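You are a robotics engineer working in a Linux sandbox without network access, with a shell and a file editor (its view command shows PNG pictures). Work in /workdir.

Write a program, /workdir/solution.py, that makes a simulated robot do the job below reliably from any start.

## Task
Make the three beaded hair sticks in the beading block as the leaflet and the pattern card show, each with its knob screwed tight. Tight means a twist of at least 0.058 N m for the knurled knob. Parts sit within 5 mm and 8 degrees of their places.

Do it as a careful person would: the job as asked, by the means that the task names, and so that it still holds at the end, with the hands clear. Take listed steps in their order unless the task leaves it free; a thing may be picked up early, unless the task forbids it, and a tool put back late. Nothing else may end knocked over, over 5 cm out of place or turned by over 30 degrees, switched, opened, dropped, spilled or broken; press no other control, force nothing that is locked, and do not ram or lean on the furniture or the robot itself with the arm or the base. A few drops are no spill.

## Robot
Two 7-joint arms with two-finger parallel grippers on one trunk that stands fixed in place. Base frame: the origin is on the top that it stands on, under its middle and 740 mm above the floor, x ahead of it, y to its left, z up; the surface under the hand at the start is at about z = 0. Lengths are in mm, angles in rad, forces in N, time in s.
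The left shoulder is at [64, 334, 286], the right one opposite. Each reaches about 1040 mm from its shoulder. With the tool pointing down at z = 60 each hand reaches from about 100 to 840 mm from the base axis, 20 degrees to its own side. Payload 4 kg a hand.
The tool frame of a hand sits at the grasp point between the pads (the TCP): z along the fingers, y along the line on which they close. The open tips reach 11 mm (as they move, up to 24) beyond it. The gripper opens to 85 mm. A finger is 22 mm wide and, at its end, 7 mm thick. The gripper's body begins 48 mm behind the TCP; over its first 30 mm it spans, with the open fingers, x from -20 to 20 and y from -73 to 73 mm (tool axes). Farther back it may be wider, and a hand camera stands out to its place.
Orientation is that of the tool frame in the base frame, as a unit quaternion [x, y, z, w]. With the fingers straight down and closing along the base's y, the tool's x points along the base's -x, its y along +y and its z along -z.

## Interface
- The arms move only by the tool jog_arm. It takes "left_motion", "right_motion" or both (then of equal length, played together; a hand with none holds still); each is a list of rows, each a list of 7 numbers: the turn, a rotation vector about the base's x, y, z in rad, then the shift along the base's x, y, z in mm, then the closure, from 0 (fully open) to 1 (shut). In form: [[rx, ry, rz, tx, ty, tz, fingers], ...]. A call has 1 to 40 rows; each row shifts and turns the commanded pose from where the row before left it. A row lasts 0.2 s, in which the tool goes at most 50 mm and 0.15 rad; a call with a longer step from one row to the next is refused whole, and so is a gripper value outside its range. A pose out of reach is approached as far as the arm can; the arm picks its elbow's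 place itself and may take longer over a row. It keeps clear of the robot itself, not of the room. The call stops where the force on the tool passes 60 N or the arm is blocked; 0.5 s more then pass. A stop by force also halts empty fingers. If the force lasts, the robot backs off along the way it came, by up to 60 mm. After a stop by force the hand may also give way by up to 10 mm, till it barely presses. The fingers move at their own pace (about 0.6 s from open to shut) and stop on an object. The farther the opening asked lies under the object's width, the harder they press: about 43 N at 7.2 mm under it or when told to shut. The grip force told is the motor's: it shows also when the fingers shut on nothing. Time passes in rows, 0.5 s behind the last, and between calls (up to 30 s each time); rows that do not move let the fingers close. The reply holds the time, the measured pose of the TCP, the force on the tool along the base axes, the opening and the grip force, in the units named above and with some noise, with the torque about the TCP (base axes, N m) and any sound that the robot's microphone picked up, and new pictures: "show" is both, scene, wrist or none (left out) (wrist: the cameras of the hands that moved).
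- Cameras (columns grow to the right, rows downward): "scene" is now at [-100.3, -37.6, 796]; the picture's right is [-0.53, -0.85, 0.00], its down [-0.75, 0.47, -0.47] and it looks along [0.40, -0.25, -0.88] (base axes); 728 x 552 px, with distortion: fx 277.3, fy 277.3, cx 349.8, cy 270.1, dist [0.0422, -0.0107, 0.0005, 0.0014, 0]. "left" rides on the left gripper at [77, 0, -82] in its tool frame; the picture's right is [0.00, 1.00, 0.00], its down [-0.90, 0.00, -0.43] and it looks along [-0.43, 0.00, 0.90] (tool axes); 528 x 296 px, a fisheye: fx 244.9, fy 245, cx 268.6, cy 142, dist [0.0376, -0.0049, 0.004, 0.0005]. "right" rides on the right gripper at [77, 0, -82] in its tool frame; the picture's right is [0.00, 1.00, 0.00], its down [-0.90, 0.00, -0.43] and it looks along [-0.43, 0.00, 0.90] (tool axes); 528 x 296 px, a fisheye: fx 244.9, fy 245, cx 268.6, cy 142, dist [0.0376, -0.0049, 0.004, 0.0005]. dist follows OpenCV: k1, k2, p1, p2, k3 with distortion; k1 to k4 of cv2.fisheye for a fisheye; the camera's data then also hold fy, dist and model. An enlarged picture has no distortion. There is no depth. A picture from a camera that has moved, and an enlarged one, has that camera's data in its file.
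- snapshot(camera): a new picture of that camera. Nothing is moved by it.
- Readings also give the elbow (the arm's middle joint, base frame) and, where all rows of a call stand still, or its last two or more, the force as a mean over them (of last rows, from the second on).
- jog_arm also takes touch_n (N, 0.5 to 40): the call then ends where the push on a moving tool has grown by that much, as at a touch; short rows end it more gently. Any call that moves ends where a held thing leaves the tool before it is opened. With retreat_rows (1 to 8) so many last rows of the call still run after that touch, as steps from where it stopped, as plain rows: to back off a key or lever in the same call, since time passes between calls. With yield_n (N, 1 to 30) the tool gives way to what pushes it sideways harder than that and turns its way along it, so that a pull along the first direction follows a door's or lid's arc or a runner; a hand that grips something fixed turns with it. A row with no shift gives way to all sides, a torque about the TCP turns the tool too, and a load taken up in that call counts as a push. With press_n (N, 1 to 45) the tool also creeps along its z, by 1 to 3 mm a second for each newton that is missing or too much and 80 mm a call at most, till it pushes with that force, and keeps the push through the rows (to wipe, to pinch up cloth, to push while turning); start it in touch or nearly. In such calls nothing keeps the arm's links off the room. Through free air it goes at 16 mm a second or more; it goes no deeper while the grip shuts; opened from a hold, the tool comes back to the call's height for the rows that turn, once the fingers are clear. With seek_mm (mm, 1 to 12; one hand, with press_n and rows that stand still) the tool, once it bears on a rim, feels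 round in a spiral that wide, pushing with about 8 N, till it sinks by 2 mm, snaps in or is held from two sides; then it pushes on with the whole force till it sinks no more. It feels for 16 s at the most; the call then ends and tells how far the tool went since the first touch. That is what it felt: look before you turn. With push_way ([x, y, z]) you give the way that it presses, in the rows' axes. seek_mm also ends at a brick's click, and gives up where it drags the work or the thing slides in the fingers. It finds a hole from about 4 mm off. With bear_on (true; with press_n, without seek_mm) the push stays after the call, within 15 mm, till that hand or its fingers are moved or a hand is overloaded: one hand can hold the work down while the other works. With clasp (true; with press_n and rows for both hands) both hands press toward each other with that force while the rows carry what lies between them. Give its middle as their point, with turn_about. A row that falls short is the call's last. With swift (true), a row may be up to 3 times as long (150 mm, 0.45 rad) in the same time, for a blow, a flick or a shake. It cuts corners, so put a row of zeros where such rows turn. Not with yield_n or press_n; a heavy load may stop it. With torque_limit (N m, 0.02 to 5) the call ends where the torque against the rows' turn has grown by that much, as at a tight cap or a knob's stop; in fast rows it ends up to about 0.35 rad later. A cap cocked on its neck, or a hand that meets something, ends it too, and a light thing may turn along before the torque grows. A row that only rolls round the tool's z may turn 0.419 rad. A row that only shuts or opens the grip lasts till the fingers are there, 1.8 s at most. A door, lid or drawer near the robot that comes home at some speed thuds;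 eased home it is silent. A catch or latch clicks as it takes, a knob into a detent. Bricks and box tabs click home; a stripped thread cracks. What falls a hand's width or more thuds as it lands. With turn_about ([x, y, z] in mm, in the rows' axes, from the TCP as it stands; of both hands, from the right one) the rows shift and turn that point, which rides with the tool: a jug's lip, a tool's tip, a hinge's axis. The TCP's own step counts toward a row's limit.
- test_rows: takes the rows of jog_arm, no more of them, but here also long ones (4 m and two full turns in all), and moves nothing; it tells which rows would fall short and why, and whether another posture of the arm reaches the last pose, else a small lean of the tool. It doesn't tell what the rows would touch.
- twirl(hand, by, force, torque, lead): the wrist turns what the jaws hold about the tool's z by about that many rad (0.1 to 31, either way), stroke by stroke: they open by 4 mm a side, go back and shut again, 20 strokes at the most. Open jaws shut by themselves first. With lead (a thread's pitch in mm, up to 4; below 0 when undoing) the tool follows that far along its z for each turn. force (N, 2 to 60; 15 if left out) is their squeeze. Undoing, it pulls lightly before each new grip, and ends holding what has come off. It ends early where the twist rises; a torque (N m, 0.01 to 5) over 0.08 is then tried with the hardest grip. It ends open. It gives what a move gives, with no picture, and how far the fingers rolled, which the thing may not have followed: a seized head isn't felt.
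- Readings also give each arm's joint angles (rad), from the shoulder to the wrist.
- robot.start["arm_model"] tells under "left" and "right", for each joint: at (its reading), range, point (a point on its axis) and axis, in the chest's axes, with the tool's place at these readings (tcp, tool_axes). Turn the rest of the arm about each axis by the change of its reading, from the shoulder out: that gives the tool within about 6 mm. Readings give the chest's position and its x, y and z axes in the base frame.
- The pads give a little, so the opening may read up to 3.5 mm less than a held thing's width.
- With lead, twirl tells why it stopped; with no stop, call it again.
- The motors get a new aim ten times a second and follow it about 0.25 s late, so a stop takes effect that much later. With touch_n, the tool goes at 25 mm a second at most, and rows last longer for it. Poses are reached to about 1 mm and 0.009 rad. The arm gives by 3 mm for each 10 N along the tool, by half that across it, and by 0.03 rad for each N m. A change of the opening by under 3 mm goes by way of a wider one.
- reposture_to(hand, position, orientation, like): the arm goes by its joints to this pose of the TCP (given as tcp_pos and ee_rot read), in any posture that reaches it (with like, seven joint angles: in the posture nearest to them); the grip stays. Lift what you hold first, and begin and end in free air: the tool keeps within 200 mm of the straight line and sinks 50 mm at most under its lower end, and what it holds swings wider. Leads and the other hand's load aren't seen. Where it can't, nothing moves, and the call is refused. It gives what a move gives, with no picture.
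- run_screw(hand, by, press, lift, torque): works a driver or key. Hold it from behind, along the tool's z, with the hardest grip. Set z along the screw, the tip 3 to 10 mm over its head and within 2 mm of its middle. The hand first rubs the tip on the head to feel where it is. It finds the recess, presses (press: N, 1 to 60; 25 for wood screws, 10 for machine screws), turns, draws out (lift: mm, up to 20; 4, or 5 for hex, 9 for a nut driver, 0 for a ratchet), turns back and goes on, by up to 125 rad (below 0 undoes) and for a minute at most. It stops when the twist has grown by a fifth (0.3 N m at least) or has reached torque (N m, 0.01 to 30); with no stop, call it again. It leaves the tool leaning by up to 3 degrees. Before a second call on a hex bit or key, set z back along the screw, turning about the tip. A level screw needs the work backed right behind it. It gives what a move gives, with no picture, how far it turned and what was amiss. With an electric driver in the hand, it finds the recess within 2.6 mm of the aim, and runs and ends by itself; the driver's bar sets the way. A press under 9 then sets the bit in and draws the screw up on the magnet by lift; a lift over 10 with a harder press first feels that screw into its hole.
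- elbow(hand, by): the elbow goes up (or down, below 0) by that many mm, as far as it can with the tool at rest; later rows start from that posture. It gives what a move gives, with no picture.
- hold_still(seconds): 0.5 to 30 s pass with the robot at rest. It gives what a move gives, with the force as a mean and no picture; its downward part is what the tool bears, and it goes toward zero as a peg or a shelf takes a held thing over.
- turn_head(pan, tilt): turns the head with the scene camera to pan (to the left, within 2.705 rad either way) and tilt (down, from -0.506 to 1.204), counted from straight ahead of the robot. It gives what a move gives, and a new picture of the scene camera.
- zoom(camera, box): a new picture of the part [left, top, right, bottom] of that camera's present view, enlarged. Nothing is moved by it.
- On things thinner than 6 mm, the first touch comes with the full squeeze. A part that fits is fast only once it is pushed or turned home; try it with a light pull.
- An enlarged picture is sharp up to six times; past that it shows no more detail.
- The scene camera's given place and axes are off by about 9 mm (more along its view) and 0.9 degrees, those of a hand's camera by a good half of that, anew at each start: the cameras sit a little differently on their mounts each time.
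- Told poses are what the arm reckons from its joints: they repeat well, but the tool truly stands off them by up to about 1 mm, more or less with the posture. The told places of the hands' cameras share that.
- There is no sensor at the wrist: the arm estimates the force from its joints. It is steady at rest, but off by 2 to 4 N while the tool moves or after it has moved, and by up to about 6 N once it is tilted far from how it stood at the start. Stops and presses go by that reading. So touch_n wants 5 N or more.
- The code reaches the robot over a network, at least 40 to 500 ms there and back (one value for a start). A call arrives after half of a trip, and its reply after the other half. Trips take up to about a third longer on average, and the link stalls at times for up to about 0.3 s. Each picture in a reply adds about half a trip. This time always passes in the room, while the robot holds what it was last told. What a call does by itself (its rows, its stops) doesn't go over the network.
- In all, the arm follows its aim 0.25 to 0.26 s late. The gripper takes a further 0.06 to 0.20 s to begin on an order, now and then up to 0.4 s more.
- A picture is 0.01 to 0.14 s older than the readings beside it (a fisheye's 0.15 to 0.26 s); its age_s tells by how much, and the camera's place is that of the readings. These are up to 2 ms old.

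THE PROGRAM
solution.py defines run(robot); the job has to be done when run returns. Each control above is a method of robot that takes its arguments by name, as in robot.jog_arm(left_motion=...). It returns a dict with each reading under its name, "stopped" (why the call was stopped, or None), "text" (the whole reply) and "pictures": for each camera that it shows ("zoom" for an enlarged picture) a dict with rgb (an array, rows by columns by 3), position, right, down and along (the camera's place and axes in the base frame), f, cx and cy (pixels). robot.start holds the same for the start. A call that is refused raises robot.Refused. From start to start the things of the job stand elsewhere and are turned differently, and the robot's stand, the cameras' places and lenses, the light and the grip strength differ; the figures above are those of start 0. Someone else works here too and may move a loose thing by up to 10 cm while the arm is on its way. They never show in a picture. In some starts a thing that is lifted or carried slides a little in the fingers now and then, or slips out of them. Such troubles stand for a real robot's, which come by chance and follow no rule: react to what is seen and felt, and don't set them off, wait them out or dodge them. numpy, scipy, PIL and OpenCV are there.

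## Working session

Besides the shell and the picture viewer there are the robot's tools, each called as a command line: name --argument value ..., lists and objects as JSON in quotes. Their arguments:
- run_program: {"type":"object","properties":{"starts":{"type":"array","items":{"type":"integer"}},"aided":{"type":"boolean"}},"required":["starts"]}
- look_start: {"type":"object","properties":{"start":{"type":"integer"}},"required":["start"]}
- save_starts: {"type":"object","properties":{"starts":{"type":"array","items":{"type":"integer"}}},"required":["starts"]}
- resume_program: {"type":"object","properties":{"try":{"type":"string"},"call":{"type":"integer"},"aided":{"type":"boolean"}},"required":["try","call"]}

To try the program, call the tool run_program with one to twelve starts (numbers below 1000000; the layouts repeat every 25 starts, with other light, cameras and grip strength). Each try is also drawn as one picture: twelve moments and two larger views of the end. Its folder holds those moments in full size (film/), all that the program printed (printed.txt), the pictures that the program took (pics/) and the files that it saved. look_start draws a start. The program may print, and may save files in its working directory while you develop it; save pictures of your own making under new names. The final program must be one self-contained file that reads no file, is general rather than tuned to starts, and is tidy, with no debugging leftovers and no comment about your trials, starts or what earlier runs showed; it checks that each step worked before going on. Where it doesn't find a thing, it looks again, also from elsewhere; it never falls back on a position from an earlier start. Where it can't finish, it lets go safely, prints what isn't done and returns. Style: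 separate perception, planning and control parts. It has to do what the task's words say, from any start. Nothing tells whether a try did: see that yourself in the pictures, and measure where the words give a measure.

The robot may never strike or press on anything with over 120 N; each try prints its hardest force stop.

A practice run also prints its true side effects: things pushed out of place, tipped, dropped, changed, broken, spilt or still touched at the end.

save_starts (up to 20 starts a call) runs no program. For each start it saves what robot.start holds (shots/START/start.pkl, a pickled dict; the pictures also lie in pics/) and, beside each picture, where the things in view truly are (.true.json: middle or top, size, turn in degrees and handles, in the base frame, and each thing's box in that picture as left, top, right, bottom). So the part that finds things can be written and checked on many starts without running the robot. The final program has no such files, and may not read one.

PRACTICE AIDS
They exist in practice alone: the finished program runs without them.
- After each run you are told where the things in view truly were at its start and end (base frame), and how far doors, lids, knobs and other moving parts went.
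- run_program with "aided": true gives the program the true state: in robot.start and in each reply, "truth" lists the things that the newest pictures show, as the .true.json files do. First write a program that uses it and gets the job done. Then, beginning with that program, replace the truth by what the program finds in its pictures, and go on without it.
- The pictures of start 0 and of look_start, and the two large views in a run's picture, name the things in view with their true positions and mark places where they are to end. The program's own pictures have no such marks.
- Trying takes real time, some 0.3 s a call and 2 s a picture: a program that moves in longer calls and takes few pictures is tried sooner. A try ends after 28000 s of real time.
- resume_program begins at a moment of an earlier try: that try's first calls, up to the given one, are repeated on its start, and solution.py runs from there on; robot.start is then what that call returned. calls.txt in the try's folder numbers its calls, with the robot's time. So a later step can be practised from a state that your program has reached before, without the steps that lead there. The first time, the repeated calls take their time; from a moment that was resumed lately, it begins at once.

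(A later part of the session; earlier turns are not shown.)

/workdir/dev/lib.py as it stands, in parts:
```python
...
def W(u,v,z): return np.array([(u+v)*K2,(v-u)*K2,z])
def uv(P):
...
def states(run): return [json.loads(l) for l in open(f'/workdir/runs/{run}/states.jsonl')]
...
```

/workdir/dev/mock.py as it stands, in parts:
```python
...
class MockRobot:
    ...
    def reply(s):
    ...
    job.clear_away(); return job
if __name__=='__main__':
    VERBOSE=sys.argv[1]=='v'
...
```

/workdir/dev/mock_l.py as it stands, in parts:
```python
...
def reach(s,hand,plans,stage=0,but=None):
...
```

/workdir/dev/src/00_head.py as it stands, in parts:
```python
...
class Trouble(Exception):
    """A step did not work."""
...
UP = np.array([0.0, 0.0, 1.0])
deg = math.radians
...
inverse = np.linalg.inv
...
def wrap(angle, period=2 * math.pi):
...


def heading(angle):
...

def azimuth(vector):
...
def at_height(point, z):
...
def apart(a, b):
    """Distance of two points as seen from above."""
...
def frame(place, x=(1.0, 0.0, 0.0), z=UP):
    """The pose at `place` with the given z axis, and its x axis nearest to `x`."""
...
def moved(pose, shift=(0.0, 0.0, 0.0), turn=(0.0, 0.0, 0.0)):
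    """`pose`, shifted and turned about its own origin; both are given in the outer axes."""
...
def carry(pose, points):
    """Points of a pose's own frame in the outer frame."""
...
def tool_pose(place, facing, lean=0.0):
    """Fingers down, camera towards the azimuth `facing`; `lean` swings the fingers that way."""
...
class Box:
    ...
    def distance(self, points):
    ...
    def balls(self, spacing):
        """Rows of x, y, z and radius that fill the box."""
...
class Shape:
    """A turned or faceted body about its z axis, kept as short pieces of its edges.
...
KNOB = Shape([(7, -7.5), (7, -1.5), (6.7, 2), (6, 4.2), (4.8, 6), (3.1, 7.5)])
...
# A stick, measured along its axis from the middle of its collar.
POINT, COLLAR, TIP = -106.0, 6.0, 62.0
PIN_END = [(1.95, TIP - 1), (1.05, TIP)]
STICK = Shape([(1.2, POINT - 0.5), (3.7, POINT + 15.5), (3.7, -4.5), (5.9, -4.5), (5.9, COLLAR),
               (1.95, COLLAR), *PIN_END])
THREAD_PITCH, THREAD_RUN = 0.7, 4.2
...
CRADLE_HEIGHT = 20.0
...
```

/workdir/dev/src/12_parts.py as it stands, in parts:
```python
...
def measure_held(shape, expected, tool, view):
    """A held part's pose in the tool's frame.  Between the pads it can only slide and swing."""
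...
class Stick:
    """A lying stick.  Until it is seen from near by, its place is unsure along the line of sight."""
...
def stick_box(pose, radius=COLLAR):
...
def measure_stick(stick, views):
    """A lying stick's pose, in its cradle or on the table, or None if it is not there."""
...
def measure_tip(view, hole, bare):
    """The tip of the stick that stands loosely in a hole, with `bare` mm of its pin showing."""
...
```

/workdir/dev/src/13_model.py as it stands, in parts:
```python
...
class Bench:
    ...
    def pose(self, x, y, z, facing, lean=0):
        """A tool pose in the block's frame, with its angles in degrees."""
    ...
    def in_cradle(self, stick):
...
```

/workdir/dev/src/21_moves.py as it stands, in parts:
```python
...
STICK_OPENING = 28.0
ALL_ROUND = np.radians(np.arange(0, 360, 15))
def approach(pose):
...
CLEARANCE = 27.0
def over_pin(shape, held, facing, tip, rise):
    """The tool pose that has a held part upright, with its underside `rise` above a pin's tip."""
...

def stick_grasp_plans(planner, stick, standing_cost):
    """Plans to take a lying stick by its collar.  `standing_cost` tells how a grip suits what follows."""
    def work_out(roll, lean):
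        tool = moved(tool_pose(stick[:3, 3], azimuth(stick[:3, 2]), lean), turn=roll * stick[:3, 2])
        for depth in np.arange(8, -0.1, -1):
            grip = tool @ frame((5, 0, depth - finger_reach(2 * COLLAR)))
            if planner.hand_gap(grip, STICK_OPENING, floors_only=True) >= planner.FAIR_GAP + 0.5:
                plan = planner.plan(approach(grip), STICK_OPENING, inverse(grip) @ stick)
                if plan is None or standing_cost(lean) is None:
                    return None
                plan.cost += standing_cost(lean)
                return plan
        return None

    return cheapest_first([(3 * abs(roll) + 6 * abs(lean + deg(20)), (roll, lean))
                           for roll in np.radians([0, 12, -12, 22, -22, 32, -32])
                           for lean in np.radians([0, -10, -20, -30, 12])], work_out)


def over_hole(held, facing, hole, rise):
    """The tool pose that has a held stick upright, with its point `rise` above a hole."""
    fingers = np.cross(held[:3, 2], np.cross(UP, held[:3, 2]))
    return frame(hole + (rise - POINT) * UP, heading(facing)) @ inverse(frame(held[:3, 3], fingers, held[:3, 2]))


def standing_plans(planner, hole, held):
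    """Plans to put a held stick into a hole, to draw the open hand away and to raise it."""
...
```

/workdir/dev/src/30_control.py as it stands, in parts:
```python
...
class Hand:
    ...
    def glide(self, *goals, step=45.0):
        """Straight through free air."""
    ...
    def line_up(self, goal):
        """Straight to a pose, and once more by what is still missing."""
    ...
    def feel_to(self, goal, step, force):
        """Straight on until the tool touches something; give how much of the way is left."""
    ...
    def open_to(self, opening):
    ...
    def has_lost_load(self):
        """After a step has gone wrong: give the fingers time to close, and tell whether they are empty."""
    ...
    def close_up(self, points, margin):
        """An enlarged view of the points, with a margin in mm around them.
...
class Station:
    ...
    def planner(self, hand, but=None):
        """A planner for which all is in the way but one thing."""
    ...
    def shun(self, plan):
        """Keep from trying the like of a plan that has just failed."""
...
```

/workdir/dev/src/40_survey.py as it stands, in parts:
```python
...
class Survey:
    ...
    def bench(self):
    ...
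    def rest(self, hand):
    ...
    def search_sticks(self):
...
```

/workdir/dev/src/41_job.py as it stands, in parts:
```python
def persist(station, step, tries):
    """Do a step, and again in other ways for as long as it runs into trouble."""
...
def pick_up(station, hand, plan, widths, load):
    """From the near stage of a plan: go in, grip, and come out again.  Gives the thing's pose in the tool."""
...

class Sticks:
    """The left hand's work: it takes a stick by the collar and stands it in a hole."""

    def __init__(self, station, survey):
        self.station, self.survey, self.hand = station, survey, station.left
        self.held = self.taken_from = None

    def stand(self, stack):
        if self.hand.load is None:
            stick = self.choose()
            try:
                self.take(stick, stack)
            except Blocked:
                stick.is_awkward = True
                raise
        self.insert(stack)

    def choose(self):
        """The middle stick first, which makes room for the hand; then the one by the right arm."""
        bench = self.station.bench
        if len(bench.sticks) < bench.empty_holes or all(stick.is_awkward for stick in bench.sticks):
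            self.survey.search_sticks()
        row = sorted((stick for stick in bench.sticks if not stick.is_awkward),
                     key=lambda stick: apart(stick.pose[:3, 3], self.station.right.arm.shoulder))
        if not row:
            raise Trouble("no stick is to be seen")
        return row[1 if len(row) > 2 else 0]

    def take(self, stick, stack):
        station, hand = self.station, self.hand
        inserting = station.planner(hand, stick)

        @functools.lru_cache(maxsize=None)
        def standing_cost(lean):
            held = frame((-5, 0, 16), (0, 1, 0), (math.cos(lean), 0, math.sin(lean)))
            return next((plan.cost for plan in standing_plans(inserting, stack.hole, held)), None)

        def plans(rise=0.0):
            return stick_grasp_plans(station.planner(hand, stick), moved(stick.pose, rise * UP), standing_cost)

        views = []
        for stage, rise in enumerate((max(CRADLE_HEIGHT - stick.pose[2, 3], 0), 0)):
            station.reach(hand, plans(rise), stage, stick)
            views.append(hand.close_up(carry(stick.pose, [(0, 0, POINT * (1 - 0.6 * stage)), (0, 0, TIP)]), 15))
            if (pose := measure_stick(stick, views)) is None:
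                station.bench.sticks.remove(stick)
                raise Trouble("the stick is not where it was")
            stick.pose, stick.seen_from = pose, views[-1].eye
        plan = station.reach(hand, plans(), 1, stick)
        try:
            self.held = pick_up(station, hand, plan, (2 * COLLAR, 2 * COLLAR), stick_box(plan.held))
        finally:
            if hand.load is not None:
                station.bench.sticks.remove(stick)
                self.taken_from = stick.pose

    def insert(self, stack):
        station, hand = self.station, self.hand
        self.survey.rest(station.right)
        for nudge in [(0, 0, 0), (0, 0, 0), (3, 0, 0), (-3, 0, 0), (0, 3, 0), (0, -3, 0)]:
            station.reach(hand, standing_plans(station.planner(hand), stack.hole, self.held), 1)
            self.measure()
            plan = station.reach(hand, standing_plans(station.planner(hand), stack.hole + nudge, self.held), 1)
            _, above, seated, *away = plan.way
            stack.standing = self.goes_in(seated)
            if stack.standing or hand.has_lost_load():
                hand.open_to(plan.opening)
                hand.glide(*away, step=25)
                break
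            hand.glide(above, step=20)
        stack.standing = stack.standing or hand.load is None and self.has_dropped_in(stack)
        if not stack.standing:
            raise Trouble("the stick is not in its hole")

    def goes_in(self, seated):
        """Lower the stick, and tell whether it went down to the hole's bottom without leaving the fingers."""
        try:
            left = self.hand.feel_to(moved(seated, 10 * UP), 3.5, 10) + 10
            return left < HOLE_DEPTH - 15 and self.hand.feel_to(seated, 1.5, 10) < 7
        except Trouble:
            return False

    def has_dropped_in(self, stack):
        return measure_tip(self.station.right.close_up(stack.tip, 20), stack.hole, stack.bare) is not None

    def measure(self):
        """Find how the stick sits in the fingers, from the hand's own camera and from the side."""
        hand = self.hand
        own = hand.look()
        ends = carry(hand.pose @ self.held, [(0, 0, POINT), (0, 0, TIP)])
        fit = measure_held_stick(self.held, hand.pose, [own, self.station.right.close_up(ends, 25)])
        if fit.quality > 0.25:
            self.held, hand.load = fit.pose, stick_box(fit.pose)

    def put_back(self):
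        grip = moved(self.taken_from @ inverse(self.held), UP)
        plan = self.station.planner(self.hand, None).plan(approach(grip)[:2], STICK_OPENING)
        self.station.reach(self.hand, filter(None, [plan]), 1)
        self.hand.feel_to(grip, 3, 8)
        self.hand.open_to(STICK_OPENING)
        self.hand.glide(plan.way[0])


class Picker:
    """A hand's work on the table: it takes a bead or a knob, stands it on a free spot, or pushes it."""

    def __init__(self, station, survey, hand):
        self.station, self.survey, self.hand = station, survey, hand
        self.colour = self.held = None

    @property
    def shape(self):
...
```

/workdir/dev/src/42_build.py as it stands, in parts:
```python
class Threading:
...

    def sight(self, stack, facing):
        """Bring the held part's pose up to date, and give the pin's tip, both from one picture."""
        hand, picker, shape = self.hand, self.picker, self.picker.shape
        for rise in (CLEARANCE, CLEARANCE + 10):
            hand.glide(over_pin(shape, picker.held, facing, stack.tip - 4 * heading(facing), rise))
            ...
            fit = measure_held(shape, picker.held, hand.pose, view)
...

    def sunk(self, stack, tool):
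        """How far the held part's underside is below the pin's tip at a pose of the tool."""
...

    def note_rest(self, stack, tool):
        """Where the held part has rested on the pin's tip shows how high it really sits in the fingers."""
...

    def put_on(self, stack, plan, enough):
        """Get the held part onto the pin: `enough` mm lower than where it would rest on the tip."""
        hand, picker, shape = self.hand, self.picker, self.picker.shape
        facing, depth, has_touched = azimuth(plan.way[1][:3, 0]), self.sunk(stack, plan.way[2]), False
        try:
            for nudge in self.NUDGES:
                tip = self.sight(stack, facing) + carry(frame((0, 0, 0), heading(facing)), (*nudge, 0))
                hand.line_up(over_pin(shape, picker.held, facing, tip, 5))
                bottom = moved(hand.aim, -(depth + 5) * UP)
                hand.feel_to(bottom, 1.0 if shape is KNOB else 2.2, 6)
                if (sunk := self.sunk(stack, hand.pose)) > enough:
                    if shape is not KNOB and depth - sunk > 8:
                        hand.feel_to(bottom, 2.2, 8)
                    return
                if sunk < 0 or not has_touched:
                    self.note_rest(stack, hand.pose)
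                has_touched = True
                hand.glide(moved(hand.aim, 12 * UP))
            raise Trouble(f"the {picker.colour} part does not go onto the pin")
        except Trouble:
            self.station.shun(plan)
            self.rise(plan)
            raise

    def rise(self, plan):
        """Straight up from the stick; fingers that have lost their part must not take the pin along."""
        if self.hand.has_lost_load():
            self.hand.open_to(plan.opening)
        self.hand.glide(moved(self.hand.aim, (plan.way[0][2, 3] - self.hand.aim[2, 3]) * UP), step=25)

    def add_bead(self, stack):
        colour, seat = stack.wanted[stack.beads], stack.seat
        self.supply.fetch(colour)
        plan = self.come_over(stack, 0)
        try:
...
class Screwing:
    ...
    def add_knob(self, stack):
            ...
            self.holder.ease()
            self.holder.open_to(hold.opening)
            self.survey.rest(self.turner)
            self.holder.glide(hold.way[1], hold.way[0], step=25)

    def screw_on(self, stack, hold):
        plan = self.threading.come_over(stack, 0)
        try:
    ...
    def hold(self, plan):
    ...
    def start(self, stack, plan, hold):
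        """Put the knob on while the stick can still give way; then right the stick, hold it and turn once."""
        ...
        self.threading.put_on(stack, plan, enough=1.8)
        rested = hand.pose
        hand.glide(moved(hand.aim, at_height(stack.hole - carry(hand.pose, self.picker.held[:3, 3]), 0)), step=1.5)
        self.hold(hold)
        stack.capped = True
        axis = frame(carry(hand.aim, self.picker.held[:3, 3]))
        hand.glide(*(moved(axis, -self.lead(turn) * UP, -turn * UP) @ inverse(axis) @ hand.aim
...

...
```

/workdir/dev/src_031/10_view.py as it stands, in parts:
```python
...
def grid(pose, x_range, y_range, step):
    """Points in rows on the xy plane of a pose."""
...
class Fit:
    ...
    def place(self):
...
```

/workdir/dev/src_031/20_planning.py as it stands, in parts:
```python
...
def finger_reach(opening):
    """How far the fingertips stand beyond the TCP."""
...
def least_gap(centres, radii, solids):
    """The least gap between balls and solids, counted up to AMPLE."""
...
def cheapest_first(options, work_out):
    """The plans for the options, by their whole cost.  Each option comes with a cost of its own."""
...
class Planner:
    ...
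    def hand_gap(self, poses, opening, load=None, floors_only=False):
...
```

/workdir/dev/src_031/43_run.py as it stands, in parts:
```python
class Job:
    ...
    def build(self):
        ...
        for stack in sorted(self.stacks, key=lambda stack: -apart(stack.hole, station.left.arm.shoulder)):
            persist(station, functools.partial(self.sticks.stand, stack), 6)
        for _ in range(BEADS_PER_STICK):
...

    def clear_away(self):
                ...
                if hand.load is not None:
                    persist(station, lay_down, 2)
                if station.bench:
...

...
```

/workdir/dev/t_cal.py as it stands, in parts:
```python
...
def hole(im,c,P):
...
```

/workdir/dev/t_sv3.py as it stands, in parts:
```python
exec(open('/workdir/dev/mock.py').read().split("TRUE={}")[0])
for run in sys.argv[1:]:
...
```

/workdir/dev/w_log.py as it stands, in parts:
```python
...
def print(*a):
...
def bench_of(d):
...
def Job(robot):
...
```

```bash
cd /workdir; cat > dev/t_lie.py <<'E'
exec(open('/workdir/dev/mock.py').read().split("if __name__")[0])
S=states('033_start10'); d=S[-1]; b=bench_of(d)
robot=MockRobot()
for k,q in zip(('left','right'),d['joints']): robot.q[k]=np.array(q); robot.pose[k]=robot.arm[k].place(robot.q[k])[2][0]
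robot.open={'left':28.,'right':60.}; robot.start.update(robot.reply())
job=Job(robot); st=job.station; st.bench=b
job.survey.rest(st.left); job.survey.rest(st.right)
print([(uv(x.pose[:3,3]),x.width) for x in b.boards], uv(b.mat.pose[:3,3])); print([(p.colour,uv(p.place).round().tolist()) for p in b.parts])
rng=np.random.default_rng(0); n=0; res=[]
while n<60:
    P=W(rng.uniform(150,680),rng.uniform(-280,120),6); a=rng.uniform(0,2*math.pi)
    stick=Stick(frame(P,UP,heading(a)),P+300*UP); b.sticks=[]
    line=carry(stick.pose,[(0,0,z) for z in np.linspace(POINT,TIP,20)])
    pl=st.planner(st.left)
    if min(s.distance(line).min() for s in pl.solids+pl.floors[1:])<4: continue
    b.sticks=[stick]; n+=1
    r=[]
    for h in (st.left,st.right):
        t=time.time(); p=next(stick_grasp_plans(st.planner(h,stick),stick.pose,lambda l:0 if (l<0.1 or h is st.right) else None),None); r.append(p is not None)
    res.append(r); print(uv(P).round(),round(math.degrees(wrap(a+math.pi/4))),r)
res=np.array(res); print(res.mean(0),res.any(1).mean())
E
python dev/t_lie.py 2>&1 | tail -64
```

```text
[(array([507.53, 165.62,   0.  ]), 260), (array([ 25.28, 142.15,   0.  ]), 420)] [718.68 -89.85   0.  ]
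[('teal', [507.0, -190.0, 7.0]), ('red', [533.0, -149.0, 7.0]), ('pink', [521.0, -106.0, 7.0]), ('yellow', [798.0, -232.0, 7.0]), ('brass', [816.0, 11.0, 7.0]), ('pink', [678.0, -35.0, 15.0]), ('green', [596.0, -214.0, 7.0]), ('purple', [751.0, -236.0, 7.0]), ('brass', [470.0, 20.0, 7.0]), ('yellow', [404.0, -110.0, 7.0]), ('teal', [340.0, -135.0, 7.0]), ('blue', [284.0, 5.0, 7.0]), ('white', [658.0, 86.0, 9.0]), ('white', [590.0, 78.0, 9.0]), ('brass', [785.0, 110.0, 7.0]), ('brass', [772.0, -298.0, 7.0])]
[159.  45.   6.] 14 [True, True]
[646.  46.   6.] 46 [False, True]
[ 604. -267.    6.] -52 [False, True]
[216. -12.   6.] -82 [False, False]
[ 476. -127.    6.] 44 [False, False]
[407.  76.   6.] 21 [True, True]
[195.  53.   6.] -32 [True, True]
[277.  71.   6.] 66 [True, True]
[ 364. -201.    6.] 78 [False, False]
[256.  97.   6.] 176 [True, True]
[642. 107.   6.] 50 [False, False]
[608. 112.   6.] 30 [False, True]
[229. 109.   6.] 5 [False, False]
[ 448. -176.    6.] 132 [False, False]
[ 427. -244.    6.] 38 [False, False]
[ 453. -277.    6.] -37 [False, True]
[249. -11.   6.] 115 [True, False]
[ 244. -125.    6.] 68 [False, False]
[ 535. -245.    6.] -173 [False, True]
[556.  86.   6.] 91 [False, False]
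[ 189. -252.    6.] -2 [False, False]
[677.  32.   6.] -140 [False, True]
[525.  36.   6.] -27 [False, True]
[ 522. -162.    6.] -39 [False, False]
[ 452. -242.    6.] -174 [False, False]
[ 163. -215.    6.] 3 [False, False]
[ 446. -275.    6.] -58 [False, False]
[231. -44.   6.] -64 [False, False]
[ 457. -204.    6.] 36 [False, False]
[ 535. -247.    6.] 172 [False, True]
[602.  49.   6.] -174 [False, False]
[ 200. -278.    6.] 161 [True, False]
[671.  55.   6.] -35 [False, True]
[432.  56.   6.] -140 [True, True]
[527.  58.   6.] -71 [False, True]
[615.  78.   6.] 62 [False, False]
[ 472. -203.    6.] 87 [False, False]
[186.  29.   6.] -19 [False, False]
[614.  97.   6.] 139 [False, False]
[ 226. -275.    6.] -159 [True, False]
[290.  65.   6.] 142 [True, True]
[572. -45.   6.] 92 [False, False]
[400.  78.   6.] -150 [True, True]
[318.  76.   6.] 141 [True, True]
[ 213. -109.    6.] -90 [False, False]
[226.  20.   6.] -74 [True, True]
[ 402. -228.    6.] 177 [False, False]
[ 654. -268.    6.] 69 [False, True]
[456.  38.   6.] 164 [True, True]
[397.  52.   6.] -126 [True, True]
[657.   7.   6.] 13 [False, False]
[359.  36.   6.] -148 [True, True]
[ 399. -150.    6.] -51 [False, False]
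[ 582. -244.    6.] 14 [False, False]
[ 464. -197.    6.] -95 [False, False]
[ 157. -235.    6.] 103 [True, False]
[ 337. -275.    6.] 20 [False, False]
[308. 110.   6.] 176 [False, False]
[ 479. -202.    6.] -67 [False, False]
[ 552. -250.    6.] -178 [False, True]
[0.28 0.42] 0.48333333333333334
```

```bash
cd /workdir; cp -r dev/src dev/src_033; cat dev/w_exp.py | cut -c1-200 | head -50; cat dev/mk.sh; grep -n "def grid" -A8 dev/src/10_view.py; grep -n "slip\|left the tool" runs/031_start38/log.txt | cut -c1-260 | head
```

```text
STATE={'block': [[0.708145379048848, 0.7060666555869661, 0.0, 276.2922273347048], [-0.7060666555869661, 0.7081453790488481, 0.0, -331.40549246913343], [0.0, 0.0, 1.0, 0.3203516883869247], [0.0, 0.0, 0
START0={'arm_model': {'left': {'at': [0.71454, 0.5599, -0.03194, 0.90652, 0.01798, 1.67255, 2.40175], 'range': [[-3.05433, 3.05433], [-2.19911, 2.19911], [-3.05433, 3.05433], [0.03491, 2.53073], [-3.0

def exp(robot):
    start=dict(START0); start.update({k:v for k,v in robot.start.items() if k!="pictures"})
    start["pictures"]={s:robot.snapshot(camera=s)["pictures"][s] for s in("left","right")}
    robot.start=start
    job=Job(robot); st=job.station; st.bench=bench_of(STATE); L,R=st.left,st.right
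    L.seat[:],R.seat[:]=np.array(STATE["seats"]); L.closure=1; R.closure=R.closure_for(19); stack=st.bench.stacks[0]; sc=job.screwing
    def status(tag):
        r=robot.hold_still(seconds=1); print(tag,"LF",r["left_ft_force"],"LM",r["left_moment"],"grip",r["left_grasp_force"],r["left_opening"],"pos",_uv(r["left_tcp_pos"]))
    def centre():
        k=sc.find_knob(stack); print("knob",_uv(k),"gap",round(k[2]-stack.seat,1),_true(stack.hole,"stick"))
        return at_height(k,stack.seat+finger_reach(14)+4.5)
    def ladder(grip,asks):
        for t in asks:
            R.line_up(tool_pose(grip,azimuth(R.aim[:3,0])))
            r=robot.twirl(hand="right",by=1.8,force=60,torque=t,lead=.7); R._read(r); R.aim=R.pose; R.closure=R.closure_for(R.opening)
            print(t,r["stopped"],[l for l in r["text"].split("\n") if "rolled" in l],_true(stack.hole,"stick")[-22:])
            if not r["stopped"]: return t
    home=L.aim; status("start")
    L.open_to(24); up=5.0
    x=home[:3,0]; z=home[:3,2]; print("lean",math.degrees(math.atan2(home[2,0],-home[2,2])))
    for up in (11,13,15,17,19):
        L.open_to(24); L.line_up(moved(home,up*UP)); L.grip(7,7); status(f"up {up}")
    L.open_to(24); L.line_up(moved(home,14*UP)); L.grip(7,7); status("collar"); g=centre()
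    ladder(g,[.072,.08,.09,.1,.115])
    L.open_to(24); L.line_up(home); L.grip(7,7); status("shaft")
    r=robot.jog_arm(left_motion=[[0,0,0,0,0,0,1]]*10,press_n=15,push_way=home[:3,1].tolist(),bear_on=True); print(r["stopped"],r["t"]); L._read(r); status("pressed"); g=centre()
    ladder(g,[.072,.08,.09,.1,.115]); status("after")
    L.open_to(28); status("open")
def run(robot): guarded(exp, robot)
#!/bin/bash
cd /workdir; cat "$@" > solution.py
python - <<'P'
import builtins,symtable
src=open('solution.py').read(); g={}; exec(compile(src,'s','exec'),g)
def walk(t):
    for s in t.get_symbols():
        if s.is_global() and s.is_referenced() and s.get_name() not in g and not hasattr(builtins,s.get_name()) and s.get_name()!='JOB' and t.get_name()!='top': print('undefined',s.get_name(),t.get_name())
    for c in t.get_children(): walk(c)
walk(symtable.symtable(src,'s','exec'))
P
98:def grid(pose, x_range, y_range, step):
99-    """Points in rows on the xy plane of a pose."""
100-    x, y = np.meshgrid(*map(np.arange, *zip(x_range, y_range), np.broadcast_to(step, 2)))
101-    return carry(pose, np.dstack([x, y, np.zeros_like(x)]))
102-
103-
104-def smooth(image, sigma):
105-    return cv2.GaussianBlur(image.astype(np.float32), (0, 0), sigma)
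106-
792: 647 t=1288.2 cpu= 0.5 repos l [] [-20.6 209.  450.7] o=60.1 g=0 F=[ 0.4 -0.7 -0.4] q=[1.08, -0.3, -0.04, 1.64, -0.01, 1.8, -0.34] dq=1.10 STOP stopped (right hand): the held thing left the tool; the comm reach<add_knob
793:PRINT trying again: the left hand was stopped: stopped (right hand): the held thing left the tool; the commanded pose is now the measured one
```

```bash
cd /workdir; sed -n 780,800p runs/031_start38/log.txt | cut -c1-240; python - <<'E'
import re
p='/workdir/dev/src/21_moves.py'; s=open(p).read()
a=s.index('def stick_grasp_plans'); b=s.index('def over_hole')
s=s[:a]+'''def stick_grasp_plans(planner, stick, sequel_cost):
    """Plans to take a lying stick by its collar, by choice with the camera towards its pin.

    `sequel_cost` tells how well a grip suits what follows; it is None for one that does not.
    """
    def work_out(way, roll, lean):
        level = tool_pose(stick[:3, 3], azimuth(way * stick[:3, 2]), way * lean)
        tool = moved(level, turn=roll * stick[:3, 2])
        for depth in np.arange(8, -0.1, -1):
            grip = tool @ frame((5 * way, 0, depth - finger_reach(2 * COLLAR)))
            if planner.hand_gap(grip, STICK_OPENING, floors_only=True) >= planner.FAIR_GAP + 0.5:
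                plan = planner.plan(approach(grip), STICK_OPENING, inverse(grip) @ stick)
                if plan is None or sequel_cost(way, lean) is None:
                    return None
                plan.cost += sequel_cost(way, lean)
                return plan
        return None

    return cheapest_first([(40 * (way < 0) + 3 * abs(roll) + 6 * abs(lean + deg(20)), (way, roll, lean))
                           for way in (1, -1) for roll in np.radians([0, 12, -12, 22, -22, 32, -32])
                           for lean in np.radians([0, -10, -20, -30, 12])], work_out)


def standing_costs(planner, hole):
    """A function that tells the cost of standing a stick in a hole from a grip, or None if it cannot be done."""
    @functools.lru_cache(maxsize=None)
    def cost(way, lean):
        held = frame((-5 * way, 0, 16), (0, 1, 0), (way * math.cos(lean), 0, math.sin(lean)))
        return next((plan.cost for plan in standing_plans(planner, hole, held)), None)

    return cost


def stick_laying_plans(planner, bench, held, suits):
    """Plans to lay a held stick on the bare table, at a pose that `suits`; the most open places come first."""
    def room(stick):
        return least_gap(stick_box(stick).balls(10)[:, :3], COLLAR, planner.solids + planner.floors[1:])

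    sticks = [frame(spot + COLLAR * UP, UP, heading(way)) for way in ALL_ROUND[::3]
              for spot in grid(bench.block, (-180, 100), (-160, 130), 35).reshape(-1, 3)]
    for stick in sorted((stick for stick in sticks if room(stick) > 15), key=room, reverse=True):
        tool = stick @ inverse(held)
        fall = max(planner.FAIR_GAP - planner.hand_gap(tool, 2 * COLLAR, floors_only=True), 0)
        plan = planner.plan([moved(tool, (fall + rise) * UP) for rise in (130, 20, 0)], STICK_OPENING, held)
        if plan and suits(stick):
            yield plan


'''+s[b:]
open(p,'w').write(s)
E
cat > dev/t_lie.py <<'E'
exec(open('/workdir/dev/mock.py').read().split("if __name__")[0])
S=states('033_start10'); d=S[-1]; b=bench_of(d)
robot=MockRobot()
for k,q in zip(('left','right'),d['joints']): robot.q[k]=np.array(q); robot.pose[k]=robot.arm[k].place(robot.q[k])[2][0]
robot.open={'left':28.,'right':60.}; robot.start.update(robot.reply())
job=Job(robot); st=job.station; st.bench=b
job.survey.rest(st.left); job.survey.rest(st.right)
rng=np.random.default_rng(0); n=0; res=[]
b.sticks=[]
stack=[s for s in b.stacks if not s.standing][0]
sc=standing_costs(st.planner(st.left),stack.hole)
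print({(w,l):sc(w,deg(l)) for w in(1,-1) for l in(0,-10,-20,-30,12)})
while n<60:
    P=W(rng.uniform(150,680),rng.uniform(-280,120),6); a=rng.uniform(0,2*math.pi)
    stick=Stick(frame(P,UP,heading(a)),P+300*UP); b.sticks=[]
    line=carry(stick.pose,[(0,0,z) for z in np.linspace(POINT,TIP,20)])
    pl=st.planner(st.left)
    if min(s.distance(line).min() for s in pl.solids+pl.floors[1:])<4: continue
    b.sticks=[stick]; n+=1
    r=[]
    for h in (st.left,st.right):
        t=time.time(); p=next(stick_grasp_plans(st.planner(h,stick),stick.pose,sc if h is st.left else lambda *l:0),None); r.append(p is not None)
    res.append(r); 
    if not any(r): print(uv(P).round(),round(math.degrees(wrap(a+math.pi/4))),r,'nearest part',round(min(apart(p.place,P) for p in b.parts)), 'nearest solid',round(min(s.distance(P) for s in pl.solids)))
res=np.array(res); print(res.mean(0),res.any(1).mean())
E
python dev/t_lie.py 2>&1 | tail -64
```

```text
 637 t=1269.5 cpu= 0.0 jog_a r [1] [ 734.5 -252.8  207.3] o=26.5 g=0 F=[-0.1 -1.7 -0.9] open_to<reach<take<go_for<fetch<add_knob
 638 t=1271.0 cpu= 0.0 jog_a r [3] [ 734.5 -253.    81.3] o=26.5 g=0 F=[ 0.7 -2.3 -1.8] glide<reach<take<go_for<fetch<add_knob
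 639 t=1272.5 cpu= 0.0 hold_ r [0.5] [ 734.5 -253.    81.2] o=26.5 g=0 F=[ 1.2 -1.8 -1.8] wait<close_up<examine<take<go_for<fetch<add_knob
 640 t=1272.5 cpu= 0.0 zoom r [[227, 102, 315, 190]] close_up<examine<take<go_for<fetch<add_knob
      * is_shown (True, 'brass', 0.65, 'brass', array([ 734.5, -253.5,    7.5]), 'TRUE knurled knob [ 734.7 -253.9    8. ] tilt 0 yaw -135.0')
      * measure_part ('brass', array([ 734.5, -253.5,    7.5]), ('brass', 'q=0.69 at=[ 734.5 -253.5    7.5] axis=[0.0, 0.0, 1.0]'), 'TRUE knurled knob [ 734.7 -253.9    8. ] tilt 0 yaw -135.0')
 641 t=1272.5 cpu= 1.3 test_ r [2] reach<take<go_for<fetch<add_knob
 642 t=1276.4 cpu= 0.0 jog_a r [2] [ 734.8 -253.4   81.6] o=26.5 g=0 F=[-0.7 -0.3  0.3] glide<reach<take<go_for<fetch<add_knob
 643 t=1279.9 cpu= 0.0 jog_a r [12, 8] [ 734.7 -253.3   25.8] o=26.5 g=0 F=[ 1.5 -0.1 -1.1] feel_to<pick_up<take<go_for<fetch<add_knob
 644 t=1281.3 cpu= 0.0 jog_a r [1] [ 734.5 -253.4   25.8] o=13.3 g=23 F=[ 0.4  0.5 -1. ] grip<pick_up<take<go_for<fetch<add_knob
 645 t=1283.4 cpu= 0.0 jog_a r [6] [ 734.2 -253.4  196.6] o=13.3 g=23 F=[ 1.  -3.6 -2.8] glide<pick_up<take<go_for<fetch<add_knob
 646 t=1286.5 cpu= 0.0 repos r [] [ 549.5 -190.3  240.3] o=3.1 g=3 F=[-0.3 -2.3  0.1] q=[-1.36, 0.16, -0.07, 2.07, -0.48, 1.22, -0.82] dq=0.07 reach<go_to<rest<add_knob
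 647 t=1288.2 cpu= 0.5 repos l [] [-20.6 209.  450.7] o=60.1 g=0 F=[ 0.4 -0.7 -0.4] q=[1.08, -0.3, -0.04, 1.64, -0.01, 1.8, -0.34] dq=1.10 STOP stopped (right hand): the held thing left the tool; the comm reach<add_knob
PRINT trying again: the left hand was stopped: stopped (right hand): the held thing left the tool; the commanded pose is now the measured one
 648 t=1289.7 cpu= 0.0 hold_ r [0.5] [ 549.5 -190.3  240.2] o=0.0 g=19 F=[-0.7 -2.6  1.4] wait
 649 t=1289.7 cpu= 0.0 test_ l [1] reach<go_to<rest<go_for<fetch<add_knob
 650 t=1291.4 cpu= 0.0 jog_a l [1] [-20.6 209.  450.7] o=60.1 g=0 F=[ 0.7 -0.4 -0.3] glide<reach<go_to<rest<go_for<fetch<add_knob
 651 t=1294.0 cpu= 0.7 repos r [] [ 582.6 -162.3  352.4] o=0.0 g=18 F=[ 0.9 -1.4 -0.5] q=[-1.24, -0.08, -0.15, 1.86, -0.4, 1.34, -0.68] dq=0.16 reach<take<go_for<fetch<add_knob
 652 t=1297.0 cpu= 0.0 repos r [] [513.1  12.3 206.7] o=0.0 g=18 F=[ 0.5 -3.6  0.2] q=[-0.78, 0.23, -0.83, 2.04, 0.21, 0.96, -0.15] dq=0.06 reach<take<go_for<fetch<add_knob
 653 t=1298.4 cpu= 0.0 jog_a r [1] [513.5  11.9 206.9] o=28.1 g=0 F=[ 0.  -2.6 -0.5] open_to<reach<take<go_for<fetch<add_knob
 654 t=1299.9 cpu= 0.0 hold_ r [0.5] [513.5  11.9 206.9] o=28.1 g=0 F=[ 0.6 -2.7 -1.2] wait<close_up<examine<take<go_for<fetch<add_knob
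{(1, 0): np.float64(7.575048723989777), (1, -10): np.float64(5.0066243421591174), (1, -20): np.float64(2.7999325769050625), (1, -30): np.float64(2.4663703868295723), (1, 12): None, (-1, 0): np.float64(6.955217641163959), (-1, -10): np.float64(4.602006349263073), (-1, -20): np.float64(4.970818340065128), (-1, -30): np.float64(4.497912595517654), (-1, 12): None}
[216. -12.   6.] -82 [False, False] nearest part 70 nearest solid 20
[ 364. -201.    6.] 78 [False, False] nearest part 70 nearest solid 43
[642. 107.   6.] 50 [False, False] nearest part 27 nearest solid 15
[229. 109.   6.] 5 [False, False] nearest part 118 nearest solid 24
[ 448. -176.    6.] 132 [False, False] nearest part 60 nearest solid 48
[ 427. -244.    6.] 38 [False, False] nearest part 96 nearest solid 84
[ 244. -125.    6.] 68 [False, False] nearest part 97 nearest solid 27
[556.  86.   6.] 91 [False, False] nearest part 35 nearest solid 23
[ 189. -252.    6.] -2 [False, False] nearest part 191 nearest solid 59
[ 522. -162.    6.] -39 [False, False] nearest part 18 nearest solid 6
[ 452. -242.    6.] -174 [False, False] nearest part 76 nearest solid 63
[ 446. -275.    6.] -58 [False, False] nearest part 105 nearest solid 92
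[ 457. -204.    6.] 36 [False, False] nearest part 51 nearest solid 39
[602.  49.   6.] -174 [False, False] nearest part 31 nearest solid 19
[615.  78.   6.] 62 [False, False] nearest part 25 nearest solid 13
[ 472. -203.    6.] 87 [False, False] nearest part 38 nearest solid 25
[186.  29.   6.] -19 [False, False] nearest part 101 nearest solid 29
[614.  97.   6.] 139 [False, False] nearest part 31 nearest solid 19
[572. -45.   6.] 92 [False, False] nearest part 80 nearest solid 8
[ 213. -109.    6.] -90 [False, False] nearest part 130 nearest solid 18
[ 402. -228.    6.] 177 [False, False] nearest part 111 nearest solid 85
[657.   7.   6.] 13 [False, False] nearest part 47 nearest solid 38
[ 399. -150.    6.] -51 [False, False] nearest part 40 nearest solid 29
[ 582. -244.    6.] 14 [False, False] nearest part 34 nearest solid 22
[ 464. -197.    6.] -95 [False, False] nearest part 44 nearest solid 31
[ 337. -275.    6.] 20 [False, False] nearest part 140 nearest solid 58
[308. 110.   6.] 176 [False, False] nearest part 108 nearest solid 21
[ 479. -202.    6.] -67 [False, False] nearest part 30 nearest solid 18
[0.32 0.43] 0.5333333333333333
```

```bash
cd /workdir; python - <<'E'
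p='/workdir/dev/src/21_moves.py'; s=open(p).read()
a=s.index('def stick_grasp_plans'); b=s.index('def stick_laying_plans')
s=s[:a]+'''def stick_grasp_plans(planner, stick, sequel_cost):
    """Plans to take a lying stick, by choice by its collar and with the camera towards its pin.

    `sequel_cost` tells how well a grip suits what follows; it is None for one that does not.
    """
    def work_out(along, way, lean, roll):
        level = tool_pose(carry(stick, (0, 0, along)), azimuth(way * stick[:3, 2]), way * lean)
        tool = moved(level, turn=roll * stick[:3, 2])
        for depth in np.arange(8, -0.1, -1):
            grip = tool @ frame((5 * way, 0, depth - finger_reach(2 * COLLAR)))
            if planner.hand_gap(grip, STICK_OPENING, floors_only=True) >= planner.FAIR_GAP + 0.5:
                plan = planner.plan(approach(grip), STICK_OPENING, inverse(grip) @ stick)
                if plan is None or sequel_cost(along, way, lean) is None:
                    return None
                plan.cost += sequel_cost(along, way, lean)
                return plan
        return None

    return cheapest_first([(40 * (way < 0) - 2 * along + 3 * abs(roll) + 6 * abs(lean + deg(20)), (along, way, lean, roll))
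                           for along in (0, -30, -70) for way in (1, -1)
                           for lean in np.radians([0, -10, -20, -30, 12, 25])
                           for roll in np.radians([0, 12, -12, 22, -22, 32, -32])], work_out)


def standing_costs(planner, hole):
    """A function that tells the cost of standing a stick in a hole from a grip, or None if it cannot be done."""
    @functools.lru_cache(maxsize=None)
    def cost(along, way, lean):
        axis = np.array([way * math.cos(lean), 0, math.sin(lean)])
        held = frame((-5 * way, 0, 16) - along * axis, (0, 1, 0), axis)
        return next((plan.cost for plan in standing_plans(planner, hole, held)), None)

    return cost


'''+s[b:]
open(p,'w').write(s)
E
sed -i 's/^print({(w,l).*/print({(a,w,l):sc(a,w,deg(l)) for a in (0,-30,-70) for w in(1,-1) for l in(0,-20,12)})/' dev/t_lie.py
sed -i 's/r.append(p is not None)/r.append(p is not None); T.append(time.time()-t)/; s/^rng=/T=[]; rng=/; s/^res=np.array(res); print(/res=np.array(res); print(np.max(T),np.mean(T),/' dev/t_lie.py
python dev/t_lie.py 2>&1 | tail -64
```

```text
{(0, 1, 0): np.float64(7.575048723989777), (0, 1, -20): np.float64(2.7999325769050625), (0, 1, 12): None, (0, -1, 0): np.float64(6.955217641163959), (0, -1, -20): np.float64(4.970818340065128), (0, -1, 12): None, (-30, 1, 0): None, (-30, 1, -20): np.float64(3.079339800661697), (-30, 1, 12): None, (-30, -1, 0): None, (-30, -1, -20): np.float64(3.284276939108148), (-30, -1, 12): None, (-70, 1, 0): None, (-70, 1, -20): None, (-70, 1, 12): None, (-70, -1, 0): None, (-70, -1, -20): None, (-70, -1, 12): None}
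[ 364. -201.    6.] 78 [False, False] nearest part 70 nearest solid 43
[642. 107.   6.] 50 [False, False] nearest part 27 nearest solid 15
[ 427. -244.    6.] 38 [False, False] nearest part 96 nearest solid 84
[ 244. -125.    6.] 68 [False, False] nearest part 97 nearest solid 27
[ 446. -275.    6.] -58 [False, False] nearest part 105 nearest solid 92
[ 457. -204.    6.] 36 [False, False] nearest part 51 nearest solid 39
[572. -45.   6.] 92 [False, False] nearest part 80 nearest solid 8
[ 213. -109.    6.] -90 [False, False] nearest part 130 nearest solid 18
[657.   7.   6.] 13 [False, False] nearest part 47 nearest solid 38
[ 399. -150.    6.] -51 [False, False] nearest part 40 nearest solid 29
[ 337. -275.    6.] 20 [False, False] nearest part 140 nearest solid 58
[308. 110.   6.] 176 [False, False] nearest part 108 nearest solid 21
[ 479. -202.    6.] -67 [False, False] nearest part 30 nearest solid 18
1.7202632427215576 0.3840405344963074 [0.33 0.73] 0.7833333333333333
```

```bash
cd /workdir; python - <<'E'
p='/workdir/dev/src/00_head.py'; s=open(p).read()
s=s.replace('''POINT, COLLAR, TIP = -106.0, 6.0, 62.0
''','''POINT, COLLAR, TIP = -106.0, 6.0, 62.0
SHAFT_WIDTH = 7.4
''').replace('''STICK = Shape([(1.2, POINT - 0.5), (3.7, POINT + 15.5), (3.7, -4.5), (5.9, -4.5), (5.9, COLLAR),
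               (1.95, COLLAR), *PIN_END])''','''STICK = Shape([(1.2, POINT - 0.5), (SHAFT_WIDTH / 2, POINT + 15.5), (SHAFT_WIDTH / 2, -4.5), (5.9, -4.5),
               (5.9, COLLAR), (1.95, COLLAR), *PIN_END])''')
open(p,'w').write(s)

p='/workdir/dev/src/41_job.py'; s=open(p).read()
a=s.index('class Sticks:'); b=s.index('    def insert(self, stack):')
s=s[:a]+'''class Sticks:
    """The left hand's work: it takes a stick by the collar and stands it in a hole.

    A stick that has fallen where this hand cannot take it is first laid ready by the right one.
    """

    def __init__(self, station, survey):
        self.station, self.survey = station, survey
        self.hand, self.helper = station.left, station.right
        self.held = None

    def stand(self, stack):
        self.put_down(self.helper, stack)
        if self.hand.load is None:
            stick = self.choose()
            try:
                self.take(self.hand, stick, standing_costs(self.station.planner(self.hand, stick), stack.hole))
            except Blocked:
                stick.is_awkward = True
                if not self.station.bench.in_cradle(stick):
                    self.survey.rest(self.hand)
                    self.take(self.helper, stick, lambda *grip: 0)
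                raise
        self.insert(stack)

    def choose(self):
        """The middle stick first, which makes room for the hand; then the one by the right arm."""
        bench = self.station.bench
        if len(bench.sticks) < bench.empty_holes or all(stick.is_awkward for stick in bench.sticks):
            self.survey.search_sticks()
        row = sorted((stick for stick in bench.sticks if not stick.is_awkward),
                     key=lambda stick: apart(stick.pose[:3, 3], self.helper.arm.shoulder))
        if not row:
            raise Trouble("no stick is to be seen")
        return row[1 if len(row) > 2 else 0]

    def take(self, hand, stick, sequel_cost):
        station, views = self.station, []

        def plans(rise=0.0):
            return stick_grasp_plans(station.planner(hand, stick), moved(stick.pose, rise * UP), sequel_cost)

        for stage, rise in enumerate((max(CRADLE_HEIGHT - stick.pose[2, 3], 0), 0)):
            station.reach(hand, plans(rise), stage, stick)
            views.append(hand.close_up(carry(stick.pose, [(0, 0, POINT * (1 - 0.6 * stage)), (0, 0, TIP)]), 15))
            if (pose := measure_stick(stick, views)) is None:
                station.bench.sticks.remove(stick)
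                raise Trouble("the stick is not where it was")
            stick.pose, stick.seen_from = pose, views[-1].eye
        plan = station.reach(hand, plans(), 1, stick)
        try:
            self.held = pick_up(station, hand, plan, (SHAFT_WIDTH, 2 * COLLAR), stick_box(plan.held))
        finally:
            if hand.load is not None:
                station.bench.sticks.remove(stick)

    def put_down(self, hand, stack=None):
        """Lay a held stick on the table; if a hole is given, so that the left hand can take it there."""
        station = self.station
        if hand.load is None:
            return
        taker = station.planner(self.hand)
        sequel_cost = standing_costs(taker, stack.hole) if stack else lambda *grip: 0
        plan = station.reach(hand, stick_laying_plans(station.planner(hand), station.bench, self.held, lambda pose: any(
            stick_grasp_plans(taker, pose, sequel_cost))), 1)
        try:
            hand.feel_to(plan.way[2], 2, 6)
            hand.open_to(plan.opening)
            pose = hand.pose @ self.held
            station.bench.sticks.append(Stick(pose, pose[:3, 3] + 200 * UP))
        finally:
            hand.glide(plan.way[0], step=25)
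        self.survey.rest(hand)

'''+s[b:]
a=s.index('    def put_back(self):'); b=s.index('class Picker:')
s=s[:a].rstrip()+'\n\n\n'+s[b:]
s=s.replace('self.survey.rest(station.right)\n        for nudge','self.survey.rest(self.helper)\n        for nudge')
s=s.replace('measure_tip(self.station.right.close_up(stack.tip, 20)','measure_tip(self.helper.close_up(stack.tip, 20)')
s=s.replace('[own, self.station.right.close_up(ends, 25)]','[own, self.helper.close_up(ends, 25)]')
open(p,'w').write(s)
E
grep -n "taken_from\|put_back" dev/src/*.py
```

```text
dev/src/43_run.py:32:        for hand, lay_down in ((station.left, self.supply.helper.put_down if has_sticks else self.sticks.put_back),
```

```bash
cd /workdir; python - <<'E'
p='/workdir/dev/src/41_job.py'; s=open(p).read()
a=s.index('    def stand(self, stack):'); b=s.index('    def choose(self):\n        """The middle stick')
s=s[:a]+'''    def stand(self, stack):
        station, hand = self.station, self.hand
        if hand.load is None:
            stick = self.choose() if self.helper.load is None else self.lay_ready(stack)
            try:
                self.take(hand, stick, standing_costs(station.planner(hand, stick), stack.hole))
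            except Blocked:
                stick.is_awkward = True
                if station.bench.in_cradle(stick):
                    raise
                self.survey.rest(hand)
                self.take(self.helper, stick, lambda *grip: 0)
                stick = self.lay_ready(stack)
                self.take(hand, stick, standing_costs(station.planner(hand, stick), stack.hole))
        self.insert(stack)

'''+s[b:]
a=s.index('    def put_down(self, hand, stack=None):'); b=s.index('    def insert(self, stack):')
s=s[:a]+'''    def put_down(self, hand, suits=lambda pose: True):
        station = self.station
        plan = station.reach(hand, stick_laying_plans(station.planner(hand), station.bench, self.held, suits), 1)
        try:
            hand.feel_to(plan.way[2], 2, 6)
            hand.open_to(plan.opening)
            pose = hand.pose @ self.held
            station.bench.sticks.append(Stick(pose, pose[:3, 3] + 200 * UP))
        finally:
            hand.glide(plan.way[0], step=25)

    def lay_ready(self, stack):
        """Lay the stick that the right hand holds where the left can take it to a hole, and give it."""
        taker = self.station.planner(self.hand)
        sequel_cost = standing_costs(taker, stack.hole)
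        self.put_down(self.helper, lambda pose: any(stick_grasp_plans(taker, pose, sequel_cost)))
        self.survey.rest(self.helper)
        return self.station.bench.sticks[-1]

'''+s[b:]
open(p,'w').write(s)

p='/workdir/dev/src/43_run.py'; s=open(p).read()
a=s.index('        for hand, lay_down in'); b=s.index('            try:\n                if hand.load')
s=s[:a]+'''        for picker in (self.supply.helper, self.supply.picker):
            hand = picker.hand
'''+s[b:]
s=s.replace('persist(station, lay_down, 2)','persist(station, picker.put_down if has_sticks else functools.partial(self.sticks.put_down, hand), 2)')
s=s.replace("functools.partial(self.sticks.stand, stack), 6)","functools.partial(self.sticks.stand, stack), 8)")
open(p,'w').write(s)

p='/workdir/dev/src/42_build.py'; s=open(p).read()
a=s.index('    def sight(self, stack, facing):'); b=s.index('    def sunk(self')
s=s[:a]+'''    def sight(self, stack, facing, rises):
        """Bring the held part's pose up to date, and give the pin's tip if it shows, both from one picture."""
        hand, picker, shape = self.hand, self.picker, self.picker.shape
        for rise in rises:
            hand.glide(over_pin(shape, picker.held, facing, stack.tip - 4 * heading(facing), rise))
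            view = hand.close_up([stack.tip, carry(hand.pose, picker.held[:3, 3])], 12)
            fit = measure_held(shape, picker.held, hand.pose, view)
            if fit.quality > 0.3:
                picker.held = fit.pose
            if abs(picker.held[2, 2]) < math.cos(0.3):
                raise Trouble(f"the {picker.colour} part sits askew in the fingers")
            if (tip := measure_tip(view, stack.hole, stack.bare)) is not None:
                return tip
        return None

'''+s[b:]
a=s.index('    def put_on(self'); b=s.index('    def rise(self, plan)')
s=s[:a]+'''    def put_on(self, stack, plan, enough):
        """Get the held part onto the pin: `enough` mm lower than where it would rest on the tip.

        A tip that is gone after a touch has come up with the part, which was thus on it after all.
        """
        hand, picker, shape = self.hand, self.picker, self.picker.shape
        facing, depth, touch = azimuth(plan.way[1][:3, 0]), self.sunk(stack, plan.way[2]), None
        try:
            for nudge in self.NUDGES:
                tip = self.sight(stack, facing, [CLEARANCE, CLEARANCE + 10] if touch is None else [CLEARANCE])
                if tip is None and touch is None:
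                    raise Trouble("the pin's tip is not to be seen")
                if tip is None:
                    hand.feel_to(touch, 2.2, 6)
                    return
                tip = tip + carry(frame((0, 0, 0), heading(facing)), (*nudge, 0))
                hand.line_up(over_pin(shape, picker.held, facing, tip, 5))
                bottom = moved(hand.aim, -(depth + 5) * UP)
                hand.feel_to(bottom, 1.0 if shape is KNOB else 2.2, 6)
                if (sunk := self.sunk(stack, hand.pose)) > enough:
                    if shape is not KNOB and depth - sunk > 8:
                        hand.feel_to(bottom, 2.2, 8)
                    return
                if sunk < 0 or touch is None:
                    self.note_rest(stack, hand.pose)
                touch = hand.aim
                hand.glide(moved(touch, 12 * UP))
            raise Trouble(f"the {picker.colour} part does not go onto the pin")
        except Trouble:
            self.station.shun(plan)
            self.rise(plan)
            raise

'''+s[b:]
s=s.replace('''        rested = hand.pose
        hand.glide(moved(hand.aim, at_height(stack.hole - carry(hand.pose, self.picker.held[:3, 3]), 0)), step=1.5)
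        self.hold(hold)
        stack.capped = True
''','''        rested, stack.capped = hand.pose, True
        hand.glide(moved(hand.aim, at_height(stack.hole - carry(hand.pose, self.picker.held[:3, 3]), 0)), step=1.5)
        self.hold(hold)
''')
s=s.replace('''            self.holder.open_to(hold.opening)
            self.survey.rest(self.turner)
            self.holder.glide(hold.way[1], hold.way[0], step=25)
''','''            self.holder.open_to(hold.opening)
            self.holder.glide(hold.way[1], step=25)
            self.turner.has_lost_load()
            self.survey.rest(self.turner)
            self.holder.glide(hold.way[0], step=25)
''')
open(p,'w').write(s)
E
grep -n "def rest" -A4 dev/src/40_survey.py
```

```text
34:    def rest(self, hand):
35-        if not self.station.go_to(hand, *self.REST[hand.side], opening=60):
36-            raise Trouble(f"the {hand.side} hand cannot get out of the way")
37-
38-    def run(self):
```

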